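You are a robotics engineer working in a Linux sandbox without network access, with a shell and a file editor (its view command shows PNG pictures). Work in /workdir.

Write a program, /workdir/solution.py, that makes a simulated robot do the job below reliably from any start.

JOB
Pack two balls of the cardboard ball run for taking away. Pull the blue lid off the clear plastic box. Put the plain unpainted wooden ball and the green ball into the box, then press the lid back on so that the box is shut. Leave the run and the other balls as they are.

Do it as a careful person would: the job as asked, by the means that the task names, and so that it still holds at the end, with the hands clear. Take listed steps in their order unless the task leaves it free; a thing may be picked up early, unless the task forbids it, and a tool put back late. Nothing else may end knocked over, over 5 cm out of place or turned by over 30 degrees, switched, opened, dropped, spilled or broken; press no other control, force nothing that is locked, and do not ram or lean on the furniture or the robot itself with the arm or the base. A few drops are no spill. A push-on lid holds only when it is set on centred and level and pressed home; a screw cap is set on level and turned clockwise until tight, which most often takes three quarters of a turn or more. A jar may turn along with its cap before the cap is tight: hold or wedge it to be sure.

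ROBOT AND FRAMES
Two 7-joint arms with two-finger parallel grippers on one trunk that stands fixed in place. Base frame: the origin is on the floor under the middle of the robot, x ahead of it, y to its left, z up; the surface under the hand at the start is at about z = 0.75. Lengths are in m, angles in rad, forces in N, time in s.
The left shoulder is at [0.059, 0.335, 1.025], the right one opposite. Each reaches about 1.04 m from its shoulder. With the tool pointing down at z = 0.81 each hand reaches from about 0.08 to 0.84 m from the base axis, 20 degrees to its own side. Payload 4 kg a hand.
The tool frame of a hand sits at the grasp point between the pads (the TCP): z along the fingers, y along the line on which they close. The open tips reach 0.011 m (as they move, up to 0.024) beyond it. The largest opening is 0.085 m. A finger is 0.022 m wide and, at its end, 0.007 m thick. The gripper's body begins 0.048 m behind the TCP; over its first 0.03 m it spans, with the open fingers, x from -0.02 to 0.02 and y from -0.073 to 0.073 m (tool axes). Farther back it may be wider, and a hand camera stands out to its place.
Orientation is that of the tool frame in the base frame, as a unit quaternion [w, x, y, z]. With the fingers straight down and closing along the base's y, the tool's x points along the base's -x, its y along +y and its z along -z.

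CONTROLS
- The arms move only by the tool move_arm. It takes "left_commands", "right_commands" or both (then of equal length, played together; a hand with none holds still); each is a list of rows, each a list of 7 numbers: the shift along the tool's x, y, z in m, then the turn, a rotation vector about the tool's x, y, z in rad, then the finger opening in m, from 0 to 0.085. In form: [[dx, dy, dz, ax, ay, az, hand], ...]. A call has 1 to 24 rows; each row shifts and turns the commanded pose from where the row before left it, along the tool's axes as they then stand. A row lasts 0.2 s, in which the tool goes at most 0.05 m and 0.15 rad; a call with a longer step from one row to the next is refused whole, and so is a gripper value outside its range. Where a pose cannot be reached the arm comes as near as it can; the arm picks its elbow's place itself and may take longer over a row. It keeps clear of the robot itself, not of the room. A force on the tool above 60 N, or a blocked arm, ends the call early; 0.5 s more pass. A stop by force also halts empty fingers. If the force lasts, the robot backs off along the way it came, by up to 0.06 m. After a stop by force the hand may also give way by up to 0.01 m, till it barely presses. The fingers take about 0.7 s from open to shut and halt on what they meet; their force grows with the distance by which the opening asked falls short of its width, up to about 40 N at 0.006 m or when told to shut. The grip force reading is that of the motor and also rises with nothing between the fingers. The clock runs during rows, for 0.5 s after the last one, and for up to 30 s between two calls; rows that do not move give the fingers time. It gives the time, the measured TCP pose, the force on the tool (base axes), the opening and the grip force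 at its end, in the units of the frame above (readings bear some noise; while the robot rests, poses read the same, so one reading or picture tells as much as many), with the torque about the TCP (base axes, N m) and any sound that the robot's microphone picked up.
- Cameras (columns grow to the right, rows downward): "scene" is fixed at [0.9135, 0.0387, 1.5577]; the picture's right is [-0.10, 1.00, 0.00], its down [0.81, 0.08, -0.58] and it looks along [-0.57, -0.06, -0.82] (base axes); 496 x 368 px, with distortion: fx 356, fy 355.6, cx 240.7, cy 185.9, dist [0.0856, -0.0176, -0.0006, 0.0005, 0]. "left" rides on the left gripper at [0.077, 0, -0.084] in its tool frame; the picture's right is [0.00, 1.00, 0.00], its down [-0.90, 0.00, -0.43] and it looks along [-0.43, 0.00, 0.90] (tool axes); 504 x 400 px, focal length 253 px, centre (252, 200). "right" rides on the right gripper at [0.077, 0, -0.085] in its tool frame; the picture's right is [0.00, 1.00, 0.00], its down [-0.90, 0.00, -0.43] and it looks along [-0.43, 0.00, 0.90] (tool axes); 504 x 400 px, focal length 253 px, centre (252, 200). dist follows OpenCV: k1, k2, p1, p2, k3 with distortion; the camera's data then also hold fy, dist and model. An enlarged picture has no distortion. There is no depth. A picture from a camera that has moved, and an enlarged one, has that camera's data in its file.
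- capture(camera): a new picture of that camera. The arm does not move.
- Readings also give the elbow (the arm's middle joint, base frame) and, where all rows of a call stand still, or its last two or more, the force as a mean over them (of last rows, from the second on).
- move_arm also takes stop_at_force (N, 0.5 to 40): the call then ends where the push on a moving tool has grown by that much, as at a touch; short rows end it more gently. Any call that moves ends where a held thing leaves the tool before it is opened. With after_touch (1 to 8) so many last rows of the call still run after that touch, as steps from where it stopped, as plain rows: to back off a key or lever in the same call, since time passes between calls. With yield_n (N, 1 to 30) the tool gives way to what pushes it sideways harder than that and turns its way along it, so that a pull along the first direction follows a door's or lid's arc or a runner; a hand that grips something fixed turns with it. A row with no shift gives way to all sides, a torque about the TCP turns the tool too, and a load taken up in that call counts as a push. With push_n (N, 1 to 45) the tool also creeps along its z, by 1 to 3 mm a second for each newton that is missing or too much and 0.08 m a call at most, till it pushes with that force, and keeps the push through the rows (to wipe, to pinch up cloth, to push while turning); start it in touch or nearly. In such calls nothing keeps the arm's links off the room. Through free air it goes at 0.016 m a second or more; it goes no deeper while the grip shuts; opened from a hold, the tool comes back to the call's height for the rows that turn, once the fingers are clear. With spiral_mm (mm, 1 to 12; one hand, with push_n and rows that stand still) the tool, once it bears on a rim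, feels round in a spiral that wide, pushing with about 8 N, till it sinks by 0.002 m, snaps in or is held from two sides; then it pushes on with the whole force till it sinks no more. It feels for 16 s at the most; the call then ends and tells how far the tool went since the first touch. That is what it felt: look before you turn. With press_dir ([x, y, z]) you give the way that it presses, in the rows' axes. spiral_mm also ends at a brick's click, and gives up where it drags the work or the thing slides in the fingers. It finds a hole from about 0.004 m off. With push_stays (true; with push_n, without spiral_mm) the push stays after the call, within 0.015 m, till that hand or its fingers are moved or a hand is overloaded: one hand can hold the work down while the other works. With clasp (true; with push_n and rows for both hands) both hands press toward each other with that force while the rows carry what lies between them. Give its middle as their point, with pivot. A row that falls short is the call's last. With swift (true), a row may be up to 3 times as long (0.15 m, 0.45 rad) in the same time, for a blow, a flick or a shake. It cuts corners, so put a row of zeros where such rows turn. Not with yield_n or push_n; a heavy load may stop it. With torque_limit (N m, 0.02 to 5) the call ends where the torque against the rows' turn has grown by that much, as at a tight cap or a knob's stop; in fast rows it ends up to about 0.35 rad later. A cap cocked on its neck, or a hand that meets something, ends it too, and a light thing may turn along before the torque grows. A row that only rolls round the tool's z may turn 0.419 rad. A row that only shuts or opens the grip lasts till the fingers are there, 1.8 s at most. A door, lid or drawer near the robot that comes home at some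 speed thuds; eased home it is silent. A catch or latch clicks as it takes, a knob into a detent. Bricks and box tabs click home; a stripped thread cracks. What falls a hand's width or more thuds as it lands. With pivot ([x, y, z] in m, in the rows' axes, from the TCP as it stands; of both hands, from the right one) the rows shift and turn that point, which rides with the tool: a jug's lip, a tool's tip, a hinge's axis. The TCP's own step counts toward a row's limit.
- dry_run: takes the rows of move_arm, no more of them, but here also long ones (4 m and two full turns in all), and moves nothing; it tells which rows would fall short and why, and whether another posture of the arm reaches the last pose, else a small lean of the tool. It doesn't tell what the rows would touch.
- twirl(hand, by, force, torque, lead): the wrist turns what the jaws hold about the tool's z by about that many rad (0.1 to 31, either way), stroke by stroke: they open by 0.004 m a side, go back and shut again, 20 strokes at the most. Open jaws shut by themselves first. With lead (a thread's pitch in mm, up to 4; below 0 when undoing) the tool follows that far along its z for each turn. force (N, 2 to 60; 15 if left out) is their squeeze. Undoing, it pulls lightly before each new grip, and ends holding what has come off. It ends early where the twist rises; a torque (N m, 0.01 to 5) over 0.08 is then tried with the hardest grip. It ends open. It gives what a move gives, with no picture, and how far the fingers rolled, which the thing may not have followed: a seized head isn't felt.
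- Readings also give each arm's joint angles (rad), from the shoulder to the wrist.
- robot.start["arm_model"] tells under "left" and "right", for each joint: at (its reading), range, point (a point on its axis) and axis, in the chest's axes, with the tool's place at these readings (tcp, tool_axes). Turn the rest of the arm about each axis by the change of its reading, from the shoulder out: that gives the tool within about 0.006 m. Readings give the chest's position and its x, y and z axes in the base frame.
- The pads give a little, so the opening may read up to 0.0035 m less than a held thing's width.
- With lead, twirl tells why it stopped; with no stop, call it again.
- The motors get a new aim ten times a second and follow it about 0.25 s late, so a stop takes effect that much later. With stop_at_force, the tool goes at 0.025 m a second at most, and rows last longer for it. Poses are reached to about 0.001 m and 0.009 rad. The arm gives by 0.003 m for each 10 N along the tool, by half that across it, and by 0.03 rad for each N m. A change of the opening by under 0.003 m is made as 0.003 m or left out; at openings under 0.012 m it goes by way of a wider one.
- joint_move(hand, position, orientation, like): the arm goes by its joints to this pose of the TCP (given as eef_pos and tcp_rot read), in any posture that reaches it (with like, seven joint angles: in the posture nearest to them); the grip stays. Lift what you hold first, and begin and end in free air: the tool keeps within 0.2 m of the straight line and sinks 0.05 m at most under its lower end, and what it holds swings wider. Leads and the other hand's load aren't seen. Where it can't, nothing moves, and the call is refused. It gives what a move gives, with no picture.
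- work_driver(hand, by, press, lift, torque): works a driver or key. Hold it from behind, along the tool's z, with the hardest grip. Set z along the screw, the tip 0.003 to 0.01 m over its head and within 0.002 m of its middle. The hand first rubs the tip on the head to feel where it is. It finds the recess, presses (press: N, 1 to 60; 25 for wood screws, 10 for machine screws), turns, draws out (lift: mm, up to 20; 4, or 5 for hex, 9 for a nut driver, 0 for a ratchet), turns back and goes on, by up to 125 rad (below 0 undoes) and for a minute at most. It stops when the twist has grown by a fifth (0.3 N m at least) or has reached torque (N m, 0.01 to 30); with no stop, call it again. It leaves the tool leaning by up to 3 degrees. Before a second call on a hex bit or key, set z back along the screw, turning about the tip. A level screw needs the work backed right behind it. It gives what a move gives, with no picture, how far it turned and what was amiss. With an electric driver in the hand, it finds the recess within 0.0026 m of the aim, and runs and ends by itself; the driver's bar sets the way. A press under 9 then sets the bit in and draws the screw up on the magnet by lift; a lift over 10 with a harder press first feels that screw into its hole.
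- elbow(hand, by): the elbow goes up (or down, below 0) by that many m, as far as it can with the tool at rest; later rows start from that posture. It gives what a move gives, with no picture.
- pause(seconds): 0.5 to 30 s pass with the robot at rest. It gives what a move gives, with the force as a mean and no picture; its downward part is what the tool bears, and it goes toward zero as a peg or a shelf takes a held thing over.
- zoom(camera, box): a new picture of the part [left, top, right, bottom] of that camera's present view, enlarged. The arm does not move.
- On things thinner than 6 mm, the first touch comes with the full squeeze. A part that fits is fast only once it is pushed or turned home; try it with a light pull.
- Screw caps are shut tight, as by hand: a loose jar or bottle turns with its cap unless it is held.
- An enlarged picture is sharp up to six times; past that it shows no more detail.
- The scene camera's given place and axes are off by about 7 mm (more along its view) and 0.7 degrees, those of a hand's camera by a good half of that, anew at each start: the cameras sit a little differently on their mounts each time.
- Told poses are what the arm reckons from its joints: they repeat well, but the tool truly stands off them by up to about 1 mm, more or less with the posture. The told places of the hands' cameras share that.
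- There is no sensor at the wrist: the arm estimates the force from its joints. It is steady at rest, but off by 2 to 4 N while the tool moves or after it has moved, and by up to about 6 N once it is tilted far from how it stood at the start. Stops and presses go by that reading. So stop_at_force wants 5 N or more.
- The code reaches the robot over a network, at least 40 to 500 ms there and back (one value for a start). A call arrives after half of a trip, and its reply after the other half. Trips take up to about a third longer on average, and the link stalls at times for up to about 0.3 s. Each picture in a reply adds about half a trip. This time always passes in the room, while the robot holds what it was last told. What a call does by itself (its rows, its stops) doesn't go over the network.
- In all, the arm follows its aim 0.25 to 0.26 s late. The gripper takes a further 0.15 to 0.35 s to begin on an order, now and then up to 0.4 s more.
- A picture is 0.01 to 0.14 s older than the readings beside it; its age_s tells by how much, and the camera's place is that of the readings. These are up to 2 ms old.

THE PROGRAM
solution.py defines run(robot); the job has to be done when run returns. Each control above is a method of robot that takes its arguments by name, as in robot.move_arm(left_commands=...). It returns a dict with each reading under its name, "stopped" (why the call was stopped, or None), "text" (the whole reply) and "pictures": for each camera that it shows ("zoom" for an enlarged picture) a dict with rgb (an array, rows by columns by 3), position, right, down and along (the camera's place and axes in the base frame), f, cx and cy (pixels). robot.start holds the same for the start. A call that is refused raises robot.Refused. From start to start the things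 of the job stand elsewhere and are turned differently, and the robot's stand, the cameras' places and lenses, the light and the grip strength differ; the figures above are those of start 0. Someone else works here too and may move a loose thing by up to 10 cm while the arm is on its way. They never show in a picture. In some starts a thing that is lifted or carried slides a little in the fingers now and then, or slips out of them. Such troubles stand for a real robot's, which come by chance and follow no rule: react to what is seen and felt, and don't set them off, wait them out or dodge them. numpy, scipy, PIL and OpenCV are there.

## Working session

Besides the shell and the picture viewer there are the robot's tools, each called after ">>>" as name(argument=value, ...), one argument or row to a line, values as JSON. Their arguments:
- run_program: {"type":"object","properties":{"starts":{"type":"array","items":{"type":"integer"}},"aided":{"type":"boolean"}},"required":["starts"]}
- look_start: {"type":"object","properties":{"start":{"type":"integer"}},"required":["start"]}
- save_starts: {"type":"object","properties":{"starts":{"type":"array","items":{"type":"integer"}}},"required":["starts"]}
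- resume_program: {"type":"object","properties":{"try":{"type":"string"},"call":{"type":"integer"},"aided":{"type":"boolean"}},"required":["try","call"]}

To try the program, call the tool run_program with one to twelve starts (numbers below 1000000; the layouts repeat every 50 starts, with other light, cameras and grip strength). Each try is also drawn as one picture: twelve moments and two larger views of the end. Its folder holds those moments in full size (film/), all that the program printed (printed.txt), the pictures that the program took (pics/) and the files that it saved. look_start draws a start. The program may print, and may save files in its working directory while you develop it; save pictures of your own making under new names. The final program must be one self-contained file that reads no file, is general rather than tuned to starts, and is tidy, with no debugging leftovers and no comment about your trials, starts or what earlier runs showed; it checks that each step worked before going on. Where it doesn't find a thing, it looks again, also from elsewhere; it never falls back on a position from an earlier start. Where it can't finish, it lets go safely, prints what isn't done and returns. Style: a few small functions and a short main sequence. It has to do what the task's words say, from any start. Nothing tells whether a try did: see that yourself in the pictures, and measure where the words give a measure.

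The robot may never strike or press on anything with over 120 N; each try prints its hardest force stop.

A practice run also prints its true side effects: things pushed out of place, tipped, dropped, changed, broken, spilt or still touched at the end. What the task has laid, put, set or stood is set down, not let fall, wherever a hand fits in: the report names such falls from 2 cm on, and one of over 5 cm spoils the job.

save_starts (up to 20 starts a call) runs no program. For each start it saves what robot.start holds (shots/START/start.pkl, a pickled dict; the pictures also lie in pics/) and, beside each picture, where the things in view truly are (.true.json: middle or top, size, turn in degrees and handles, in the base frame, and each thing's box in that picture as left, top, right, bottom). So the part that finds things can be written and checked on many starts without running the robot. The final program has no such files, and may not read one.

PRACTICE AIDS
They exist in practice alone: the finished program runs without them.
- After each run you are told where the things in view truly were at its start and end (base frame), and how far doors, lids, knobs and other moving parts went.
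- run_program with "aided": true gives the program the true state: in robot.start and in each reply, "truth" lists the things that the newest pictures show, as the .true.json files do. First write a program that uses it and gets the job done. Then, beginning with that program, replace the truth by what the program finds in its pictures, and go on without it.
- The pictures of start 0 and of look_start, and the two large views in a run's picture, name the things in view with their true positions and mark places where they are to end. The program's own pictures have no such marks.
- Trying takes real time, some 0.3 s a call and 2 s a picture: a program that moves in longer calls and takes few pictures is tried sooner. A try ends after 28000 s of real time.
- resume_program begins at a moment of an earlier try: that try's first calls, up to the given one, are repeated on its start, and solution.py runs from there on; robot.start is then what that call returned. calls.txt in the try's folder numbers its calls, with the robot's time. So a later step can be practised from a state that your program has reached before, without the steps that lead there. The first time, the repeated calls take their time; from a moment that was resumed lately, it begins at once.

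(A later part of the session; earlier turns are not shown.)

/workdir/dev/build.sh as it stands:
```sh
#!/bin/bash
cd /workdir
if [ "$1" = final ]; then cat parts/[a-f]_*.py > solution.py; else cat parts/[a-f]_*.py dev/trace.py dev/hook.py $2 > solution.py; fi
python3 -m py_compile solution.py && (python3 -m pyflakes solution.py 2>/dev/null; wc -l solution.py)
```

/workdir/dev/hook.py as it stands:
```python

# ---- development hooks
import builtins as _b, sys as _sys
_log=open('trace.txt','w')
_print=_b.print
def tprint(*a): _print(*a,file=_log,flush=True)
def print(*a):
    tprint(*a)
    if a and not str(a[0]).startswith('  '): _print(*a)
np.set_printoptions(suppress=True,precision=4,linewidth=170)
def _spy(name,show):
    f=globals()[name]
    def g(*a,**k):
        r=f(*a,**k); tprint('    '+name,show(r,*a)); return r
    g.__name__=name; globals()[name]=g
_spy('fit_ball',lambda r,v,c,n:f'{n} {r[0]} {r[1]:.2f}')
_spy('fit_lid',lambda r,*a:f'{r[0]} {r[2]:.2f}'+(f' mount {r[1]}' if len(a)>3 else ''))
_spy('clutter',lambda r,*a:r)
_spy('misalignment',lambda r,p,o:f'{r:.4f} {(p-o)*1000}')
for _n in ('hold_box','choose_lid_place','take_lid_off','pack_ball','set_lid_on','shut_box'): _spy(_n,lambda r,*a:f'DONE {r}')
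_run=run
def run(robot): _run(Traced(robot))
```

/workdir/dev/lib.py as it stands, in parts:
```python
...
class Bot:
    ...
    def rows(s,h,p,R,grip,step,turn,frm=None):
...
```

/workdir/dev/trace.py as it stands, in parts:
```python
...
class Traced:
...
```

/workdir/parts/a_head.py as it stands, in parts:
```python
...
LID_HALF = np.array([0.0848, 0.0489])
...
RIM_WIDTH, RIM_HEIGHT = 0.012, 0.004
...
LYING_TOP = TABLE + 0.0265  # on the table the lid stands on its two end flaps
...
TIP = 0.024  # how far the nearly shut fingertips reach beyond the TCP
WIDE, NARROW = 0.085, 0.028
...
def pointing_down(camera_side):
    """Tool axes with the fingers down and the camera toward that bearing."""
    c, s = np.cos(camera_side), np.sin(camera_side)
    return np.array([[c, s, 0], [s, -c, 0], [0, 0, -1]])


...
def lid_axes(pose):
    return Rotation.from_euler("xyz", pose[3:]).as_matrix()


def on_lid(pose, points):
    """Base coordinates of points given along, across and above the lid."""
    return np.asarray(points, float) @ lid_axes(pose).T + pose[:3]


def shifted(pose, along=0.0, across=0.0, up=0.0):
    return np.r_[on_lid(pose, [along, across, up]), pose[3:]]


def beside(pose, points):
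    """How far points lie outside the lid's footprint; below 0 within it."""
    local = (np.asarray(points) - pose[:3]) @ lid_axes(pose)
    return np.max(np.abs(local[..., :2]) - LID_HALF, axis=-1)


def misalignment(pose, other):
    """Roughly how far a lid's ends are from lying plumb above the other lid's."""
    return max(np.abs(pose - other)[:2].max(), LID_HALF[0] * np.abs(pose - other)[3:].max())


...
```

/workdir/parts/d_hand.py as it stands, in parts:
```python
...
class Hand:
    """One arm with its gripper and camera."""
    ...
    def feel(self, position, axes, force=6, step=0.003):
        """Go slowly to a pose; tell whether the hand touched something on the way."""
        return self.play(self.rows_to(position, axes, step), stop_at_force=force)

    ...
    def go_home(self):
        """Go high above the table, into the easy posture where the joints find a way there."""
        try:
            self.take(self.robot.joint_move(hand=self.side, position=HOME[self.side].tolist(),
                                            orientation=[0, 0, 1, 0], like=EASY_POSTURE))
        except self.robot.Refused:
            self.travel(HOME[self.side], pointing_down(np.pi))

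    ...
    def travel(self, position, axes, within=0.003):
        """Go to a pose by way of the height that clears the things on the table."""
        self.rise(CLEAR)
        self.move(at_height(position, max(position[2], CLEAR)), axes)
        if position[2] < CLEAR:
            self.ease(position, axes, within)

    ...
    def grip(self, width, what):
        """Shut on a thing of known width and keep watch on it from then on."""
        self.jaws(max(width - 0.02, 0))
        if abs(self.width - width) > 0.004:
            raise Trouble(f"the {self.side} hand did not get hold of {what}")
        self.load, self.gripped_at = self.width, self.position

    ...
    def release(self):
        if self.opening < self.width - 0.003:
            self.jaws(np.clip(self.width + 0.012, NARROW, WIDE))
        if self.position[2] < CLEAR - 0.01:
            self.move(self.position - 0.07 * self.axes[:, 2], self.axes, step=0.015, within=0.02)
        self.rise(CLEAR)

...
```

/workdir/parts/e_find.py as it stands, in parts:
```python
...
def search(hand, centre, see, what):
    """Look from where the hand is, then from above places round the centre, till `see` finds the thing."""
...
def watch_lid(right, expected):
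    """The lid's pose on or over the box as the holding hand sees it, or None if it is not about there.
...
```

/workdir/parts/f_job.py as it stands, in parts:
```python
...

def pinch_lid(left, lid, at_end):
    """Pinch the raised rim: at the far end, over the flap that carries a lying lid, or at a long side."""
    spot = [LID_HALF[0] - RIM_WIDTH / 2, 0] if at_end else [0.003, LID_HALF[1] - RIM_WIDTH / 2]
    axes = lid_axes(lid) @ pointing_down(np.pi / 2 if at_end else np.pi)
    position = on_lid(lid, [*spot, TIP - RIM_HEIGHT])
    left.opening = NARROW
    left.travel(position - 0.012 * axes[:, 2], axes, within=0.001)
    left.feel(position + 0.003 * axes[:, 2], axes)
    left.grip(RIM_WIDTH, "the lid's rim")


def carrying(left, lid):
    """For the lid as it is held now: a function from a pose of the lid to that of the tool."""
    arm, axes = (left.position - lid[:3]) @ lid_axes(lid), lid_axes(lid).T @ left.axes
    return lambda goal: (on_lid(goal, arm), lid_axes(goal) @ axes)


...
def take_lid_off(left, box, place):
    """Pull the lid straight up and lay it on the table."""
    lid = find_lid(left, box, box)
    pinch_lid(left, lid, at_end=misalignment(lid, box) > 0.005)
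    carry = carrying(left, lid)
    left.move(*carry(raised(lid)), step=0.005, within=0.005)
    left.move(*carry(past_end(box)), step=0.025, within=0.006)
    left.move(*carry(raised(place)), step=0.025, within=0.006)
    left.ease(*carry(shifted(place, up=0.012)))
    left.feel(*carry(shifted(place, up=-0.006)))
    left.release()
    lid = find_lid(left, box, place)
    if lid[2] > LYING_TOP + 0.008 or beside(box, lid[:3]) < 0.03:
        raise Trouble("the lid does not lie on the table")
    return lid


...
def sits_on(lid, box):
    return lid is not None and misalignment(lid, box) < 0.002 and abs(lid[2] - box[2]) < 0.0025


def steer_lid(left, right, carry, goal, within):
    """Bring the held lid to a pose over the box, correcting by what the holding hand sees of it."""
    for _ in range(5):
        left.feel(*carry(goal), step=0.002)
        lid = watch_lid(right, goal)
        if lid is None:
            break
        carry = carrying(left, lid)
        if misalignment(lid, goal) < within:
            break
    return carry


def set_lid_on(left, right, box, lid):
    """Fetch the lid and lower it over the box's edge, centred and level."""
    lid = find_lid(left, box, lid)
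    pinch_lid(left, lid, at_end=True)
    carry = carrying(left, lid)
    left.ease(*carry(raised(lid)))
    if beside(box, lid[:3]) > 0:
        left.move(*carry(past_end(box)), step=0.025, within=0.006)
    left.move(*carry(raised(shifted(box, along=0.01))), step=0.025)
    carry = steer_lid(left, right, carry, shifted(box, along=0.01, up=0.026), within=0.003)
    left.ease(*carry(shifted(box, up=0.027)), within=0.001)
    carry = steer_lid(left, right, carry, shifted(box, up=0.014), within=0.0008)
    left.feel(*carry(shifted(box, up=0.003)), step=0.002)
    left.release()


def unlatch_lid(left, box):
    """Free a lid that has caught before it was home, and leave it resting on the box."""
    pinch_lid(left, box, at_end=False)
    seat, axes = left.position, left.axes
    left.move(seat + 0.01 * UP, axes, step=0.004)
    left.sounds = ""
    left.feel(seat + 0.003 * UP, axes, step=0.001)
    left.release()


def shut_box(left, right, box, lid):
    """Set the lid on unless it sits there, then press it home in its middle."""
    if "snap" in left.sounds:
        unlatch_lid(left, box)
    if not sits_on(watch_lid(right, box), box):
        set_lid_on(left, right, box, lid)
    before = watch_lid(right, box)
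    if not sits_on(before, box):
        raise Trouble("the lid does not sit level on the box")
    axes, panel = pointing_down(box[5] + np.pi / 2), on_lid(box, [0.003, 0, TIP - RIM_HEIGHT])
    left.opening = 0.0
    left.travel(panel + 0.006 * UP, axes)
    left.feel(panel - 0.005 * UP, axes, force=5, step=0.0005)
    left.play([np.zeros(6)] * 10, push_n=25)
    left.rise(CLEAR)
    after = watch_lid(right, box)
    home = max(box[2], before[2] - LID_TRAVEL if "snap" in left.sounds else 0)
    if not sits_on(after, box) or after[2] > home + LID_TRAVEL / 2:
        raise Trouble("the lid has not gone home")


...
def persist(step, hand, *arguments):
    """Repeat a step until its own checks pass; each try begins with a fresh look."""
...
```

```bash
cd /workdir; sort -s -k1,1 runs/032_start18/printed.txt
```

```text
0 ok   [0.6 0.4 4.4] -> [ 0.5 -0.2  3.8  0.2  2.2  3.3] [0.7 0.4] 
0 ok   [-0.6  0.5 -4.7] -> [ 0.4 -0.   3.   1.   0.8  2.1] [0.7 0.5] 
0 ok   [0.4 0.3 4.5] -> [-0.3 -0.4  3.  -6.3  6.6 -3.5] [0.7 0.5] 
0 ok   [0.6 0.2 0.5] -> [-0.1  0.4  2.8  0.6  2.4  0.9] [0.6 0.6] 
0 ok   [-0.3  0.7  0.8] -> [ 0.4 -0.1  3.2 -0.7  5.3  0.2] [0.7 0.4] 
0 stop [-0.9 -0.9 -2.3] -> [ 0.2 -0.8  9.9 -0.   4.5 -2.2] [0.6 0.4] 
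0 ok   [-0.3  0.6  0.3] -> [ 0.2 -0.3  3.8  4.1  8.6  0.3] [0.7 0.5] 
0 stop [ 0.2  0.6 -2.6] -> [ 0.5  0.5 10.8  7.7 15.5 -4.4] [0.6 0.5] 
0 ok   [ 0.1 -0.5 -1.2] -> [-0.1  0.4  3.5 -2.6  0.5 -0.3] [0.6 0.7] 
0 ok   [0.2 0.2 2.5] -> [-0.2 -0.   3.5 -6.7  5.   1. ] [0.7 0.5] 
0 ok   [ 0.1  0.4 -1.1] -> [ 0.1 -0.   3.2  0.7  4.3 -1.6] [0.7 0.5] 
0 ok   [0.2 0.7 3.6] -> [-0.3  0.1  3.9 -0.5  5.5 -3.6] [0.6 0.6] 
1 ok   [-0.3  0.  -4.6] -> [ 0.  -0.6  2.7  1.8 -0.6 -5.2] [0.8 0.2] 
1 ok   [ 0.3 -0.6  3.4] -> [-0.1  0.2  3.  -5.9 -0.3 -3.7] [0.6 0.5] 
1 stop [-0.4 -0.5 -3. ] -> [ 0.3 -0.8  8.1 11.   0.9 -0.6] [0.9 0. ] 
1 ok   [-0.5  0.2  1.6] -> [ 0.3 -0.5  2.7 -5.8 -1.8 -0.4] [0.8 0.3] 
1 ok   [ 0.1 -0.1  0.3] -> [ 0.2 -0.5  3.9 -0.5  2.1  0.7] [0.7 0.4] 
1 ok   [-0.4 -0.6 -1.9] -> [-0.2  0.1  2.6  0.5 -1.2  5.4] [0.7 0.5] 
1 ok   [0.1 0.1 0.2] -> [-0.3 -0.4  2.9  5.  -3.1  1.7] [0.6 0.4] 
1 ok   [-0.   0.1  4.7] -> [ 0.1 -0.1  2.7  3.5 -2.6  2.5] [0.6 0.5] 
1 ok   [ 0.1 -0.  -0.9] -> [ 0.1 -0.5  2.1 -1.7 -1.2 -1.6] [0.7 0.2] 
1 ok   [ 0.6 -0.   0.4] -> [ 0.2 -0.5  2.3  2.8 -2.8 -1. ] [0.7 0.4] 
1 ok   [ 0.3 -0.  -1.6] -> [-0.3 -0.5  2.9  0.8  0.8  0.1] [0.6 0.4] 
1 ok   [-0.3  0.6 -3.5] -> [ 0.1 -0.5  3.2 -0.6  3.4  3.1] [0.7 0.4] 
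2 ok   [ 0.5 -0.6  3.9] -> [-0.2  0.1  4.   0.6  1.4  3.7] [0.6 0.5] 
2 ok   [-0.2  0.5 -2.6] -> [ 0.4 -0.2  3.9 -4.6 -1.3  3.5] [0.8 0.6] 
2 ok   [0.1 0.3 0. ] -> [-0.1 -0.2  3.5  1.9 -4.5  0.1] [0.7 0.4] 
2 ok   [-0.2 -0.7  0.6] -> [ 0.   0.4  3.4  0.4 -0.8 -0.3] [0.7 0.6] 
2 the left hand lost what it held
2 ok   [ 0.1  0.1 -3.4] -> [-0.   0.3  3.8 -2.5 -1.   0. ] [0.6 0.5] 
2 ok   [ 0.4 -0.4  1.1] -> [ 0.2 -0.1  3.  -1.1 -5.3  5.7] [0.7 0.5] 
2 ok   [-0.5 -0.2 -5.3] -> [-0.3  0.   4.1 -2.3  2.  -1.1] [0.6 0.5] 
2 ok   [ 0.6 -0.3  7.5] -> [-0.2 -0.2  4.1  2.   0.  -5. ] [0.5 0.7] 
2 ok   [-0.1  0.2 -0.4] -> [-0.6 -0.3  4.5 -0.6  3.6 -1. ] [0.6 0.4] 
2 ok   [ 0.3 -0.1  0.3] -> [ 0.3  0.   3.7 -5.9 -0.5  3.7] [0.7 0.5] 
2 ok   [0.1 0.3 3.5] -> [-0.4 -0.3  4.5 -1.5  0.3 -1.1] [0.7 0.5] 
```

```bash
cd /workdir; python3 - <<'EOF'
p='/workdir/parts/f_job.py'; s=open(p).read()
old=s[s.index('def pinch_lid('):s.index('def carrying(')]
new='''def rim_spot(lid, box):
    """A spot on the rim that is borne from below, and the camera's side there, both in the lid's axes."""
    end, side = LID_HALF - RIM_WIDTH / 2
    if on_lid(lid, [end, 0, 0])[2] < LYING_TOP + 0.015 or beside(box, lid[:3]) > 0.03:
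        return [end, 0], np.pi / 2
    along = np.clip((box[:3] - lid[:3]) @ lid_axes(lid)[:, 0] / 2, -0.04, 0.04) + 0.003
    return min([along, side], [along, -side],
               key=lambda spot: max(beside(box, on_lid(lid, [*spot, 0])), 0)), np.pi


def pinch_lid(left, box, lid):
    """Pinch the lid's raised rim: over the far flap if that stands on the table, else at a long side."""
    spot, side = rim_spot(lid, box)
    position, axes = on_lid(lid, [*spot, TIP - RIM_HEIGHT]), lid_axes(lid) @ pointing_down(side)
    left.opening = NARROW
    left.travel(position - 0.012 * axes[:, 2], axes, within=0.001)
    left.feel(position + 0.003 * axes[:, 2], axes)
    left.grip(RIM_WIDTH, "the lid's rim")


'''
s=s.replace(old,new)
s=s.replace("pinch_lid(left, lid, at_end=misalignment(lid, box) > 0.005)","pinch_lid(left, box, lid)")
s=s.replace("pinch_lid(left, lid, at_end=True)","pinch_lid(left, box, lid)")
s=s.replace("pinch_lid(left, box, at_end=False)","pinch_lid(left, box, box)")
s=s.replace('''    carry = steer_lid(left, right, carry, shifted(box, up=0.014), within=0.0008)
    left.feel(*carry(shifted(box, up=0.003)), step=0.002)
    left.release()
''','''    for _ in range(5):
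        carry = steer_lid(left, right, carry, shifted(box, up=0.014), within=0.0008)
        if not left.feel(*carry(shifted(box, up=0.003)), step=0.002):
            break
    left.release()
''')
s=s.replace('''    if not sits_on(watch_lid(right, box), box):
        set_lid_on(left, right, box, lid)
    before = watch_lid(right, box)
''','''    before = watch_lid(right, box)
    if not sits_on(before, box):
        set_lid_on(left, right, box, lid if before is None else box)
        before = watch_lid(right, box)
''')
open(p,'w').write(s)
EOF
grep -n "lost\|left the tool" -B2 runs/028_start{0,15,18,20}/trace.txt | cut -c1-170
```

```text
runs/028_start0/trace.txt-115-  #98 t=146.0 l [0.3393, 0.1576, 0.7967] F=[1, 1, 1] w=0.0285 {'stop_at_force': 6} row 6 (left hand): the force on the tool changed by as mu
runs/028_start0/trace.txt-116-  #99 t=147.3 l [0.3393, 0.1576, 0.7974] F=[1, -1, 2] w=0.0120   
runs/028_start0/trace.txt:117:  #100 t=149.1 l [0.3393, 0.1582, 0.8286] F=[0, -1, 0] w=0.0000 {'stop_at_force': 10} row 7 (left hand): the held thing left the tool; the c
runs/028_start0/trace.txt:118:shut_box: the left hand lost what it held
--
runs/028_start0/trace.txt-131-  #111 t=166.8 l [0.338, 0.1568, 0.8749] F=[1, 0, -2] w=0.0120 {'stop_at_force': 10}  
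runs/028_start0/trace.txt-132-  #112 t=168.4 l [0.4507, 0.1691, 0.8753] F=[1, 1, -2] w=0.0120   
runs/028_start0/trace.txt:133:  #113 t=170.5 l [0.4517, -0.0118, 0.8773] F=[1, 1, 0] w=0.0000  row 8 (left hand): the held thing left the tool; the commanded pose is now 
runs/028_start0/trace.txt:134:shut_box: the left hand lost what it held
--
runs/028_start0/trace.txt-197-  #164 t=227.1 l [0.4524, 0.0343, 0.8425] F=[0, 0, 2] w=0.0280 {'stop_at_force': 10}  
runs/028_start0/trace.txt-198-  #165 t=228.7 l [0.4518, 0.033, 0.8283] F=[-1, 0, 1] w=0.0280 {'stop_at_force': 6}  
runs/028_start0/trace.txt:199:  #166 t=230.0 l [0.4518, 0.0331, 0.8283] F=[-1, 0, 1] w=0.0000  row 1 (left hand): the held thing left the tool; the commanded pose is now 
--
runs/028_start15/trace.txt-121-  #103 t=179.9 l [0.3757, 0.019, 0.8726] F=[-1, 2, -1] w=0.0122 {'stop_at_force': 10}  
runs/028_start15/trace.txt-122-  #104 t=180.8 l [0.3773, 0.0195, 0.8766] F=[1, 0, -1] w=0.0122   
runs/028_start15/trace.txt:123:  #105 t=183.1 l [0.4975, 0.164, 0.8758] F=[0, 1, 0] w=0.0000  row 8 (left hand): the held thing left the tool; the commanded pose is now t
runs/028_start15/trace.txt:124:shut_box: the left hand lost what it held
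--
runs/028_start20/trace.txt-44-  #33 t=60.3 l [0.4061, -0.0477, 0.8732] F=[1, -1, -3] w=0.0120   ['heard: pop']
runs/028_start20/trace.txt-45-  #34 t=62.8 l [0.4089, 0.1437, 0.8762] F=[0, -1, -1] w=0.0120   
runs/028_start20/trace.txt:46:  #35 t=64.6 l [0.2973, 0.1348, 0.8757] F=[1, -1, 0] w=0.0000  row 5 (left hand): the held thing left the tool; the commanded pose is now th
runs/028_start20/trace.txt:47:take_lid_off: the left hand lost what it held
```

```bash
cd /workdir; cat > dev/drop.py <<'EOF'

_drop={'at':None}
_play=Hand.play
def _play2(self,rows,**o):
    if self.side=='left' and self.load and _drop['at'] is not None:
        for k,r in enumerate(rows[:20]):
            _drop['at']-=np.linalg.norm(r[:3])
            if _drop['at']<0:
                _drop['at']=None
                cmd=[[*map(float,r),float(self.opening if i<k-1 else self.load+0.007)] for i,r in enumerate(rows[:k+2])]
                rep=self.robot.move_arm(left_commands=cmd,**o)
                tprint('DROP at',rep['left_eef_pos'])
                return _play(self,[np.zeros(6)])
    return _play(self,rows,**o)
Hand.play=_play2
EOF
cat dev/drop.py > dev/e16.py; cat >> dev/e16.py <<'EOF'
def run(robot):
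    robot=Traced(robot)
    rng=np.random.default_rng(int(abs(robot.start['left_eef_pos'][0]*1e4+robot.start['right_eef_pos'][1]*1e7)))
    left, right = Hand(robot, "left"), Hand(robot, "right")
    left.go_home(); right.go_home()
    box = persist(hold_box, right)
    place = persist(choose_lid_place, left, box)
    globals()['print']=tprint
    try:
        for k in range(5):
            _drop['at']=rng.uniform(0.03,0.36); tprint('CYCLE off',_drop['at'])
            lid = persist(take_lid_off, left, box, place)
            left.sounds=''
            _drop['at']=rng.uniform(0.05,0.40); tprint('CYCLE on',_drop['at'])
            persist(shut_box, left, right, box, lid)
            _print('cycle',k,'ok')
    except Trouble as t:
        _print('FAILED',t)
EOF
dev/build.sh dev dev/e16.py
```

```text
843 solution.py
```

>>> run_program(
  starts=[2,22,23,24],
  aided=true,
)

```text
start 2: the program ran to its end; ended at 228 s after 153 calls; force stops 0; side effects: stock box is still touched; picture: runs/033_start2/film.png
truly, at the start (base frame, m): stock box middle [0.45, -0.1, 0.78], turned -90.0 degrees; wooden ball middle [0.724, 0.007, 0.778], turned -90.0 degrees; green ball middle [0.48, 0.244, 0.759], turned 170.0 degrees; lid middle [0.45, -0.1, 0.809], turned -90.0 degrees; space key middle [0.625, 0.304, 0.854], slid to -0.0 (shut 0.0, open 0.002); alt key middle [0.589, 0.356, 0.854], slid to -0.0 (shut 0.0, open 0.002); fn key middle [0.577, 0.373, 0.854], slid to -0.0 (shut 0.0, open 0.002); ctrl key middle [0.565, 0.39, 0.854], slid to -0.0 (shut 0.0, open 0.002); left arrow key middle [0.661, 0.253, 0.854], slid to -0.0 (shut 0.0, open 0.002); V key middle [0.633, 0.333, 0.854], slid to -0.0 (shut 0.0, open 0.002); C key middle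 [0.623, 0.346, 0.854], slid to -0.0 (shut 0.0, open 0.002); B key middle [0.642, 0.319, 0.854], slid to -0.0 (shut 0.0, open 0.002); up arrow key middle [0.673, 0.236, 0.854], slid to -0.0 (shut 0.0, open 0.002); X key middle [0.613, 0.36, 0.854], slid to -0.0 (shut 0.0, open 0.002); N key middle [0.652, 0.306, 0.854], slid to -0.0 (shut 0.0, open 0.002); Z key middle [0.604, 0.374, 0.854], slid to -0.0 (shut 0.0, open 0.002)
truly, at the end (base frame, m): stock box middle [0.45, -0.122, 0.78], turned -86.0 degrees; wooden ball middle [0.724, 0.007, 0.778], turned -90.0 degrees; green ball middle [0.48, 0.244, 0.759], turned 170.0 degrees; lid middle [0.503, -0.041, 0.788], turned -41.0 degrees; right arrow key middle [0.696, 0.202, 0.854], slid to -0.0 (shut 0.0, open 0.002); carrying handle middle [0.627, 0.242, 0.793], turned to 0.0 degrees (shut 0.0, open 90.0); down arrow key middle [0.685, 0.219, 0.854], slid to -0.0 (shut 0.0, open 0.002); up arrow key middle [0.673, 0.236, 0.854], slid to -0.0 (shut 0.0, open 0.002); left arrow key middle [0.661, 0.253, 0.854], slid to -0.0 (shut 0.0, open 0.002); right shift key middle [0.708, 0.225, 0.854], slid to -0.0 (shut 0.0, open 0.002); craft stick middle [0.495, -0.5, 0.751], turned -78.0 degrees; slash key middle [0.69, 0.251, 0.854], slid to -0.0 (shut 0.0, open 0.002); full stop key middle [0.68, 0.265, 0.854], slid to -0.0 (shut 0.0, open 0.002); comma key middle [0.671, 0.278, 0.854], slid to -0.0 (shut 0.0, open 0.002); space key middle [0.625, 0.304, 0.854], slid to -0.0 (shut 0.0, open 0.002); M key middle [0.661, 0.292, 0.854], slid to -0.0 (shut 0.0, open 0.002)
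truly, parts that move: space key slides from 0 (shut) to 2 (open) mm: -0 at the start, -0 to -0 on the way, -0 at the end; alt key slides from 0 (shut) to 2 (open) mm: -0 at the start, -0 to -0 on the way, -0 at the end; fn key slides from 0 (shut) to 2 (open) mm: -0 at the start, -0 to -0 on the way, -0 at the end; ctrl key slides from 0 (shut) to 2 (open) mm: -0 at the start, -0 to -0 on the way, -0 at the end; left arrow key slides from 0 (shut) to 2 (open) mm: -0 at the start, -0 to -0 on the way, -0 at the end; V key slides from 0 (shut) to 2 (open) mm: -0 at the start, -0 to -0 on the way, -0 at the end; C key slides from 0 (shut) to 2 (open) mm: -0 at the start, -0 to -0 on the way, -0 at the end; B key slides from 0 (shut) to 2 (open) mm: -0 at the start, -0 to -0 on the way, -0 at the end
FAILED the left hand did not get to [ 0.512 -0.004  0.891]

start 22: the program ran to its end; ended at 812 s after 508 calls; force stops 0; side effects: stock box is still touched; picture: runs/033_start22/film.png
truly, at the start (base frame, m): stock box middle [0.5, -0.05, 0.78], turned -90.0 degrees; wooden ball middle [0.774, 0.057, 0.778], turned -90.0 degrees; green ball middle [0.512, 0.105, 0.759], turned 155.0 degrees; lid middle [0.5, -0.05, 0.809], turned -90.0 degrees; space key middle [0.675, 0.354, 0.854], slid to -0.0 (shut 0.0, open 0.002); alt key middle [0.639, 0.406, 0.854], slid to -0.0 (shut 0.0, open 0.002); fn key middle [0.627, 0.423, 0.854], slid to -0.0 (shut 0.0, open 0.002); left arrow key middle [0.711, 0.303, 0.854], slid to -0.0 (shut 0.0, open 0.002); ctrl key middle [0.615, 0.44, 0.854], slid to -0.0 (shut 0.0, open 0.002); up arrow key middle [0.723, 0.286, 0.854], slid to -0.0 (shut 0.0, open 0.002); V key middle [0.683, 0.383, 0.854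], slid to -0.0 (shut 0.0, open 0.002); C key middle [0.673, 0.396, 0.854], slid to -0.0 (shut 0.0, open 0.002); B key middle [0.692, 0.369, 0.854], slid to -0.0 (shut 0.0, open 0.002); X key middle [0.663, 0.41, 0.854], slid to -0.0 (shut 0.0, open 0.002); N key middle [0.702, 0.356, 0.854], slid to -0.0 (shut 0.0, open 0.002); down arrow key middle [0.735, 0.269, 0.854], slid to -0.0 (shut 0.0, open 0.002)
truly, at the end (base frame, m): stock box middle [0.501, -0.05, 0.78], turned -90.0 degrees; wooden ball middle [0.774, 0.057, 0.778], turned -90.0 degrees; green ball middle [0.521, 0.032, 0.759], turned -96.0 degrees; lid middle [0.501, -0.05, 0.809], turned -90.0 degrees; craft stick middle [0.545, -0.45, 0.751], turned -78.0 degrees; cardboard ball run middle [0.857, -0.169, 0.855], turned -90.0 degrees; right arrow key middle [0.746, 0.252, 0.854], slid to -0.0 (shut 0.0, open 0.002); down arrow key middle [0.735, 0.269, 0.854], slid to -0.0 (shut 0.0, open 0.002); carrying handle middle [0.677, 0.292, 0.793], turned to 0.0 degrees (shut 0.0, open 90.0); up arrow key middle [0.723, 0.286, 0.854], slid to -0.0 (shut 0.0, open 0.002); left arrow key middle [0.711, 0.303, 0.854], slid to -0.0 (shut 0.0, open 0.002); right shift key middle [0.758, 0.275, 0.854], slid to -0.0 (shut 0.0, open 0.002); slash key middle [0.74, 0.301, 0.854], slid to -0.0 (shut 0.0, open 0.002); full stop key middle [0.73, 0.315, 0.854], slid to -0.0 (shut 0.0, open 0.002); enter key middle [0.779, 0.285, 0.854], slid to -0.0 (shut 0.0, open 0.002); comma key middle [0.721, 0.328, 0.854], slid to -0.0 (shut 0.0, open 0.002)
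truly, parts that move: space key slides from 0 (shut) to 2 (open) mm: -0 at the start, -0 to -0 on the way, -0 at the end; alt key slides from 0 (shut) to 2 (open) mm: -0 at the start, -0 to -0 on the way, -0 at the end; fn key slides from 0 (shut) to 2 (open) mm: -0 at the start, -0 to -0 on the way, -0 at the end; left arrow key slides from 0 (shut) to 2 (open) mm: -0 at the start, -0 to -0 on the way, -0 at the end; ctrl key slides from 0 (shut) to 2 (open) mm: -0 at the start, -0 to -0 on the way, -0 at the end; up arrow key slides from 0 (shut) to 2 (open) mm: -0 at the start, -0 to -0 on the way, -0 at the end; V key slides from 0 (shut) to 2 (open) mm: -0 at the start, -0 to -0 on the way, -0 at the end; C key slides from 0 (shut) to 2 (open) mm: -0 at the start, -0 to -0 on the way, -0 at the end
cycle 0 ok
cycle 1 ok
cycle 2 ok
cycle 3 ok
cycle 4 ok

start 23: the program ran to its end; ended at 930 s after 505 calls; force stops 0; side effects: stock box is still touched; picture: runs/033_start23/film.png
truly, at the start (base frame, m): stock box middle [0.45, -0.05, 0.78], turned -90.0 degrees; wooden ball middle [0.724, 0.058, 0.778], turned -90.0 degrees; green ball middle [0.468, 0.327, 0.759], turned 119.0 degrees; lid middle [0.45, -0.05, 0.809], turned -90.0 degrees; space key middle [0.625, 0.355, 0.854], slid to -0.0 (shut 0.0, open 0.002); alt key middle [0.589, 0.406, 0.854], slid to -0.0 (shut 0.0, open 0.002); left arrow key middle [0.661, 0.303, 0.854], slid to -0.0 (shut 0.0, open 0.002); fn key middle [0.577, 0.423, 0.854], slid to -0.0 (shut 0.0, open 0.002); up arrow key middle [0.673, 0.286, 0.854], slid to -0.0 (shut 0.0, open 0.002); ctrl key middle [0.565, 0.44, 0.854], slid to -0.0 (shut 0.0, open 0.002); down arrow key middle [0.684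, 0.269, 0.854], slid to -0.0 (shut 0.0, open 0.002); B key middle [0.642, 0.369, 0.854], slid to -0.0 (shut 0.0, open 0.002); V key middle [0.632, 0.383, 0.854], slid to -0.0 (shut 0.0, open 0.002); N key middle [0.652, 0.356, 0.854], slid to -0.0 (shut 0.0, open 0.002); C key middle [0.623, 0.397, 0.854], slid to -0.0 (shut 0.0, open 0.002); M key middle [0.661, 0.342, 0.854], slid to -0.0 (shut 0.0, open 0.002)
truly, at the end (base frame, m): stock box middle [0.45, -0.049, 0.78], turned -90.0 degrees; wooden ball middle [0.724, 0.058, 0.778], turned -90.0 degrees; green ball middle [0.468, 0.327, 0.759], turned 119.0 degrees; lid middle [0.45, -0.049, 0.809], turned -90.0 degrees; craft stick middle [0.495, -0.45, 0.751], turned -78.0 degrees; cardboard ball run middle [0.807, -0.169, 0.855], turned -90.0 degrees; right arrow key middle [0.696, 0.252, 0.854], slid to -0.0 (shut 0.0, open 0.002); down arrow key middle [0.684, 0.269, 0.854], slid to -0.0 (shut 0.0, open 0.002); carrying handle middle [0.627, 0.292, 0.793], turned to 0.0 degrees (shut 0.0, open 90.0); up arrow key middle [0.673, 0.286, 0.854], slid to -0.0 (shut 0.0, open 0.002); left arrow key middle [0.661, 0.303, 0.854], slid to -0.0 (shut 0.0, open 0.002); right shift key middle [0.708, 0.275, 0.854], slid to -0.0 (shut 0.0, open 0.002); slash key middle [0.69, 0.301, 0.854], slid to -0.0 (shut 0.0, open 0.002); full stop key middle [0.68, 0.315, 0.854], slid to -0.0 (shut 0.0, open 0.002); enter key middle [0.729, 0.285, 0.854], slid to -0.0 (shut 0.0, open 0.002); comma key middle [0.671, 0.328, 0.854], slid to -0.0 (shut 0.0, open 0.002)
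truly, parts that move: space key slides from 0 (shut) to 2 (open) mm: -0 at the start, -0 to -0 on the way, -0 at the end; alt key slides from 0 (shut) to 2 (open) mm: -0 at the start, -0 to -0 on the way, -0 at the end; left arrow key slides from 0 (shut) to 2 (open) mm: -0 at the start, -0 to -0 on the way, -0 at the end; fn key slides from 0 (shut) to 2 (open) mm: -0 at the start, -0 to -0 on the way, -0 at the end; up arrow key slides from 0 (shut) to 2 (open) mm: -0 at the start, -0 to -0 on the way, -0 at the end; ctrl key slides from 0 (shut) to 2 (open) mm: -0 at the start, -0 to -0 on the way, -0 at the end; down arrow key slides from 0 (shut) to 2 (open) mm: -0 at the start, -0 to -0 on the way, -0 at the end; B key slides from 0 (shut) to 2 (open) mm: -0 at the start, -0 to -0 on the way, -0 at the end
cycle 0 ok
cycle 1 ok
cycle 2 ok
cycle 3 ok
cycle 4 ok

start 24: the program ran to its end; ended at 902 s after 559 calls; force stops 0; side effects: stock box is still touched; picture: runs/033_start24/film.png
truly, at the start (base frame, m): stock box middle [0.45, -0.05, 0.78], turned -90.0 degrees; wooden ball middle [0.724, 0.057, 0.778], turned -90.0 degrees; green ball middle [0.606, -0.008, 0.759], turned 83.0 degrees; down arrow key middle [0.685, 0.269, 0.854], slid to -0.0 (shut 0.0, open 0.002); up arrow key middle [0.673, 0.286, 0.854], slid to -0.0 (shut 0.0, open 0.002); right arrow key middle [0.696, 0.252, 0.854], slid to -0.0 (shut 0.0, open 0.002); left arrow key middle [0.661, 0.303, 0.854], slid to -0.0 (shut 0.0, open 0.002); right shift key middle [0.708, 0.275, 0.854], slid to -0.0 (shut 0.0, open 0.002); slash key middle [0.69, 0.301, 0.854], slid to -0.0 (shut 0.0, open 0.002); space key middle [0.625, 0.354, 0.854], slid to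 -0.0 (shut 0.0, open 0.002); full stop key middle [0.68, 0.315, 0.854], slid to -0.0 (shut 0.0, open 0.002); comma key middle [0.671, 0.328, 0.854], slid to -0.0 (shut 0.0, open 0.002); lid middle [0.45, -0.05, 0.809], turned -90.0 degrees; M key middle [0.661, 0.342, 0.854], slid to -0.0 (shut 0.0, open 0.002); carrying handle middle [0.627, 0.292, 0.793], turned to 0.0 degrees (shut 0.0, open 90.0); N key middle [0.652, 0.356, 0.854], slid to -0.0 (shut 0.0, open 0.002)
truly, at the end (base frame, m): stock box middle [0.45, -0.05, 0.78], turned -90.0 degrees; wooden ball middle [0.724, 0.057, 0.778], turned -90.0 degrees; green ball middle [0.606, -0.008, 0.759], turned 83.0 degrees; lid middle [0.45, -0.05, 0.809], turned -90.0 degrees; craft stick middle [0.495, -0.45, 0.751], turned -78.0 degrees; cardboard ball run middle [0.807, -0.169, 0.855], turned -90.0 degrees; right arrow key middle [0.696, 0.252, 0.854], slid to -0.0 (shut 0.0, open 0.002); down arrow key middle [0.685, 0.269, 0.854], slid to -0.0 (shut 0.0, open 0.002); carrying handle middle [0.627, 0.292, 0.793], turned to 0.0 degrees (shut 0.0, open 90.0); up arrow key middle [0.673, 0.286, 0.854], slid to -0.0 (shut 0.0, open 0.002); left arrow key middle [0.661, 0.303, 0.854], slid to -0.0 (shut 0.0, open 0.002); right shift key middle [0.708, 0.275, 0.854], slid to -0.0 (shut 0.0, open 0.002); slash key middle [0.69, 0.301, 0.854], slid to -0.0 (shut 0.0, open 0.002); full stop key middle [0.68, 0.315, 0.854], slid to -0.0 (shut 0.0, open 0.002); enter key middle [0.729, 0.285, 0.854], slid to -0.0 (shut 0.0, open 0.002); comma key middle [0.671, 0.328, 0.854], slid to -0.0 (shut 0.0, open 0.002)
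truly, parts that move: down arrow key slides from 0 (shut) to 2 (open) mm: -0 at the start, -0 to -0 on the way, -0 at the end; up arrow key slides from 0 (shut) to 2 (open) mm: -0 at the start, -0 to -0 on the way, -0 at the end; right arrow key slides from 0 (shut) to 2 (open) mm: -0 at the start, -0 to -0 on the way, -0 at the end; left arrow key slides from 0 (shut) to 2 (open) mm: -0 at the start, -0 to -0 on the way, -0 at the end; right shift key slides from 0 (shut) to 2 (open) mm: -0 at the start, -0 to -0 on the way, -0 at the end; slash key slides from 0 (shut) to 2 (open) mm: -0 at the start, -0 to -0 on the way, -0 at the end; space key slides from 0 (shut) to 2 (open) mm: -0 at the start, -0 to -0 on the way, -0 at the end; full stop key slides from 0 (shut) to 2 (open) mm: -0 at the start, -0 to -0 on the way, -0 at the end
cycle 0 ok
cycle 1 ok
cycle 2 ok
cycle 3 ok
cycle 4 ok
```

```bash
cd /workdir; cat > dev/dsum.py <<'EOF'
import sys,re
for d in sys.argv[1:]:
    print('==',d)
    t=open(d+'/trace.txt').read().splitlines(); want=False
    for l in t:
        if l.startswith('DROP'): want=True
        if want and re.search('TRUE (lid|.*ball)',l): print('   ',l.strip()); want=False
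        if not l.startswith(' '): print(l[:110])
EOF
python3 dev/dsum.py runs/033_start2 runs/033_start22 runs/033_start23 runs/033_start24 | grep -v "lost what"
```

```text
== runs/033_start2
CYCLE off 0.040024942005487854
DROP at [0.4074, -0.0506, 0.8738]
    TRUE lid [0.446, -0.062, 0.816] -93.0 10
CYCLE on 0.3912627708970813
DROP at [0.4531, 0.1178, 0.8768]
shut_box: the left hand did not get to [ 0.45  -0.012  0.876]
    TRUE lid [0.434, 0.047, 0.768] -87.0 0
shut_box: the left hand did not get hold of the lid's rim
== runs/033_start22
CYCLE off 0.2929046181967626
DROP at [0.3701, 0.1356, 0.8753]
    TRUE green ball [0.525, 0.105, 0.759] 114.0 78
CYCLE on 0.28231740487815554
DROP at [0.501, 0.0844, 0.8765]
    TRUE green ball [0.521, 0.032, 0.759] -96.0 95
CYCLE off 0.29060287026210485
DROP at [0.3712, 0.1353, 0.8762]
    TRUE lid [0.411, 0.136, 0.768] -99.0 0
CYCLE on 0.35861219134328554
DROP at [0.5018, 0.0371, 0.876]
    TRUE lid [0.504, -0.011, 0.816] -89.0 10
shut_box: the left hand did not get hold of the lid's rim
CYCLE off 0.3375567890526928
DROP at [0.3498, 0.1325, 0.8662]
    TRUE lid [0.357, 0.14, 0.768] -88.0 0
CYCLE on 0.1656159392012579
DROP at [0.5019, 0.2198, 0.8764]
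    TRUE lid [0.476, 0.145, 0.768] -85.0 0
CYCLE off 0.27375046452277224
DROP at [0.3716, 0.1357, 0.8763]
    TRUE lid [0.396, 0.132, 0.768] -88.0 0
CYCLE on 0.15081272971373733
DROP at [0.5023, 0.2182, 0.8757]
    TRUE lid [0.481, 0.15, 0.768] -91.0 0
CYCLE off 0.29261022630693234
DROP at [0.372, 0.1359, 0.8762]
    TRUE lid [0.414, 0.14, 0.768] -92.0 0
CYCLE on 0.17959173109026705
DROP at [0.5015, 0.22, 0.8757]
    TRUE lid [0.493, 0.153, 0.768] -91.0 0
== runs/033_start23
CYCLE off 0.07794363171281131
DROP at [0.4063, 0.0252, 0.8761]
    TRUE lid [0.444, -0.019, 0.817] -92.0 10
CYCLE on 0.051433654265120365
DROP at [0.3263, 0.0677, 0.8531]
    TRUE lid [0.326, 0.001, 0.768] -90.0 0
CYCLE off 0.1799288651843536
DROP at [0.4076, 0.1428, 0.8765]
    TRUE lid [0.448, 0.076, 0.797] -89.0 20
CYCLE on 0.1346679151001947
DROP at [0.3871, 0.1439, 0.8745]
    TRUE lid [0.35, 0.048, 0.768] -98.0 0
CYCLE off 0.08299586584329612
DROP at [0.4064, 0.0249, 0.8754]
    TRUE lid [0.442, -0.02, 0.817] -92.0 10
CYCLE on 0.07761781785682992
DROP at [0.3258, 0.0686, 0.8724]
    TRUE lid [0.327, 0.003, 0.768] -90.0 0
CYCLE off 0.3108991023797061
DROP at [0.3289, 0.0503, 0.8753]
    TRUE lid [0.378, 0.058, 0.788] -103.0 40
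CYCLE on 0.2909951174360026
DROP at [0.45, 0.1735, 0.8763]
    TRUE lid [0.458, 0.125, 0.768] -95.0 0
CYCLE off 0.09274573892163247
DROP at [0.4079, 0.0474, 0.8747]
    TRUE lid [0.448, 0.001, 0.815] -91.0 10
CYCLE on 0.05520560768194056
DROP at [0.3281, 0.0668, 0.8606]
    TRUE lid [0.327, -0.006, 0.768] -90.0 0
== runs/033_start24
CYCLE off 0.11811806507160524
DROP at [0.407, 0.0724, 0.8756]
    TRUE lid [0.448, 0.059, 0.798] -89.0 21
CYCLE on 0.2587156008495806
DROP at [0.4508, 0.1066, 0.8756]
    TRUE lid [0.45, 0.064, 0.798] -90.0 21
CYCLE off 0.092287449154376
DROP at [0.4068, 0.0487, 0.8748]
    TRUE lid [0.446, 0.003, 0.815] -92.0 11
CYCLE on 0.38014759967260003
DROP at [0.4504, 0.1068, 0.8771]
    TRUE lid [0.451, 0.067, 0.797] -91.0 21
CYCLE off 0.22533139041721856
DROP at [0.4077, 0.1437, 0.8753]
    TRUE lid [0.424, 0.131, 0.768] -103.0 0
CYCLE on 0.32314803262684644
DROP at [0.4509, 0.1286, 0.8759]
    TRUE lid [0.457, 0.091, 0.796] -91.0 19
CYCLE off 0.30693793219847554
DROP at [0.2982, 0.1348, 0.8754]
    TRUE lid [0.35, 0.138, 0.768] -90.0 0
CYCLE on 0.18660338181861857
DROP at [0.4517, 0.2187, 0.8756]
    TRUE lid [0.441, 0.145, 0.768] -92.0 0
CYCLE off 0.1010299168949697
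DROP at [0.4068, 0.0486, 0.8741]
    TRUE lid [0.447, 0.004, 0.815] -91.0 11
CYCLE on 0.17736085522650158
DROP at [0.3853, 0.214, 0.8748]
    TRUE lid [0.382, 0.148, 0.768] -91.0 0
```

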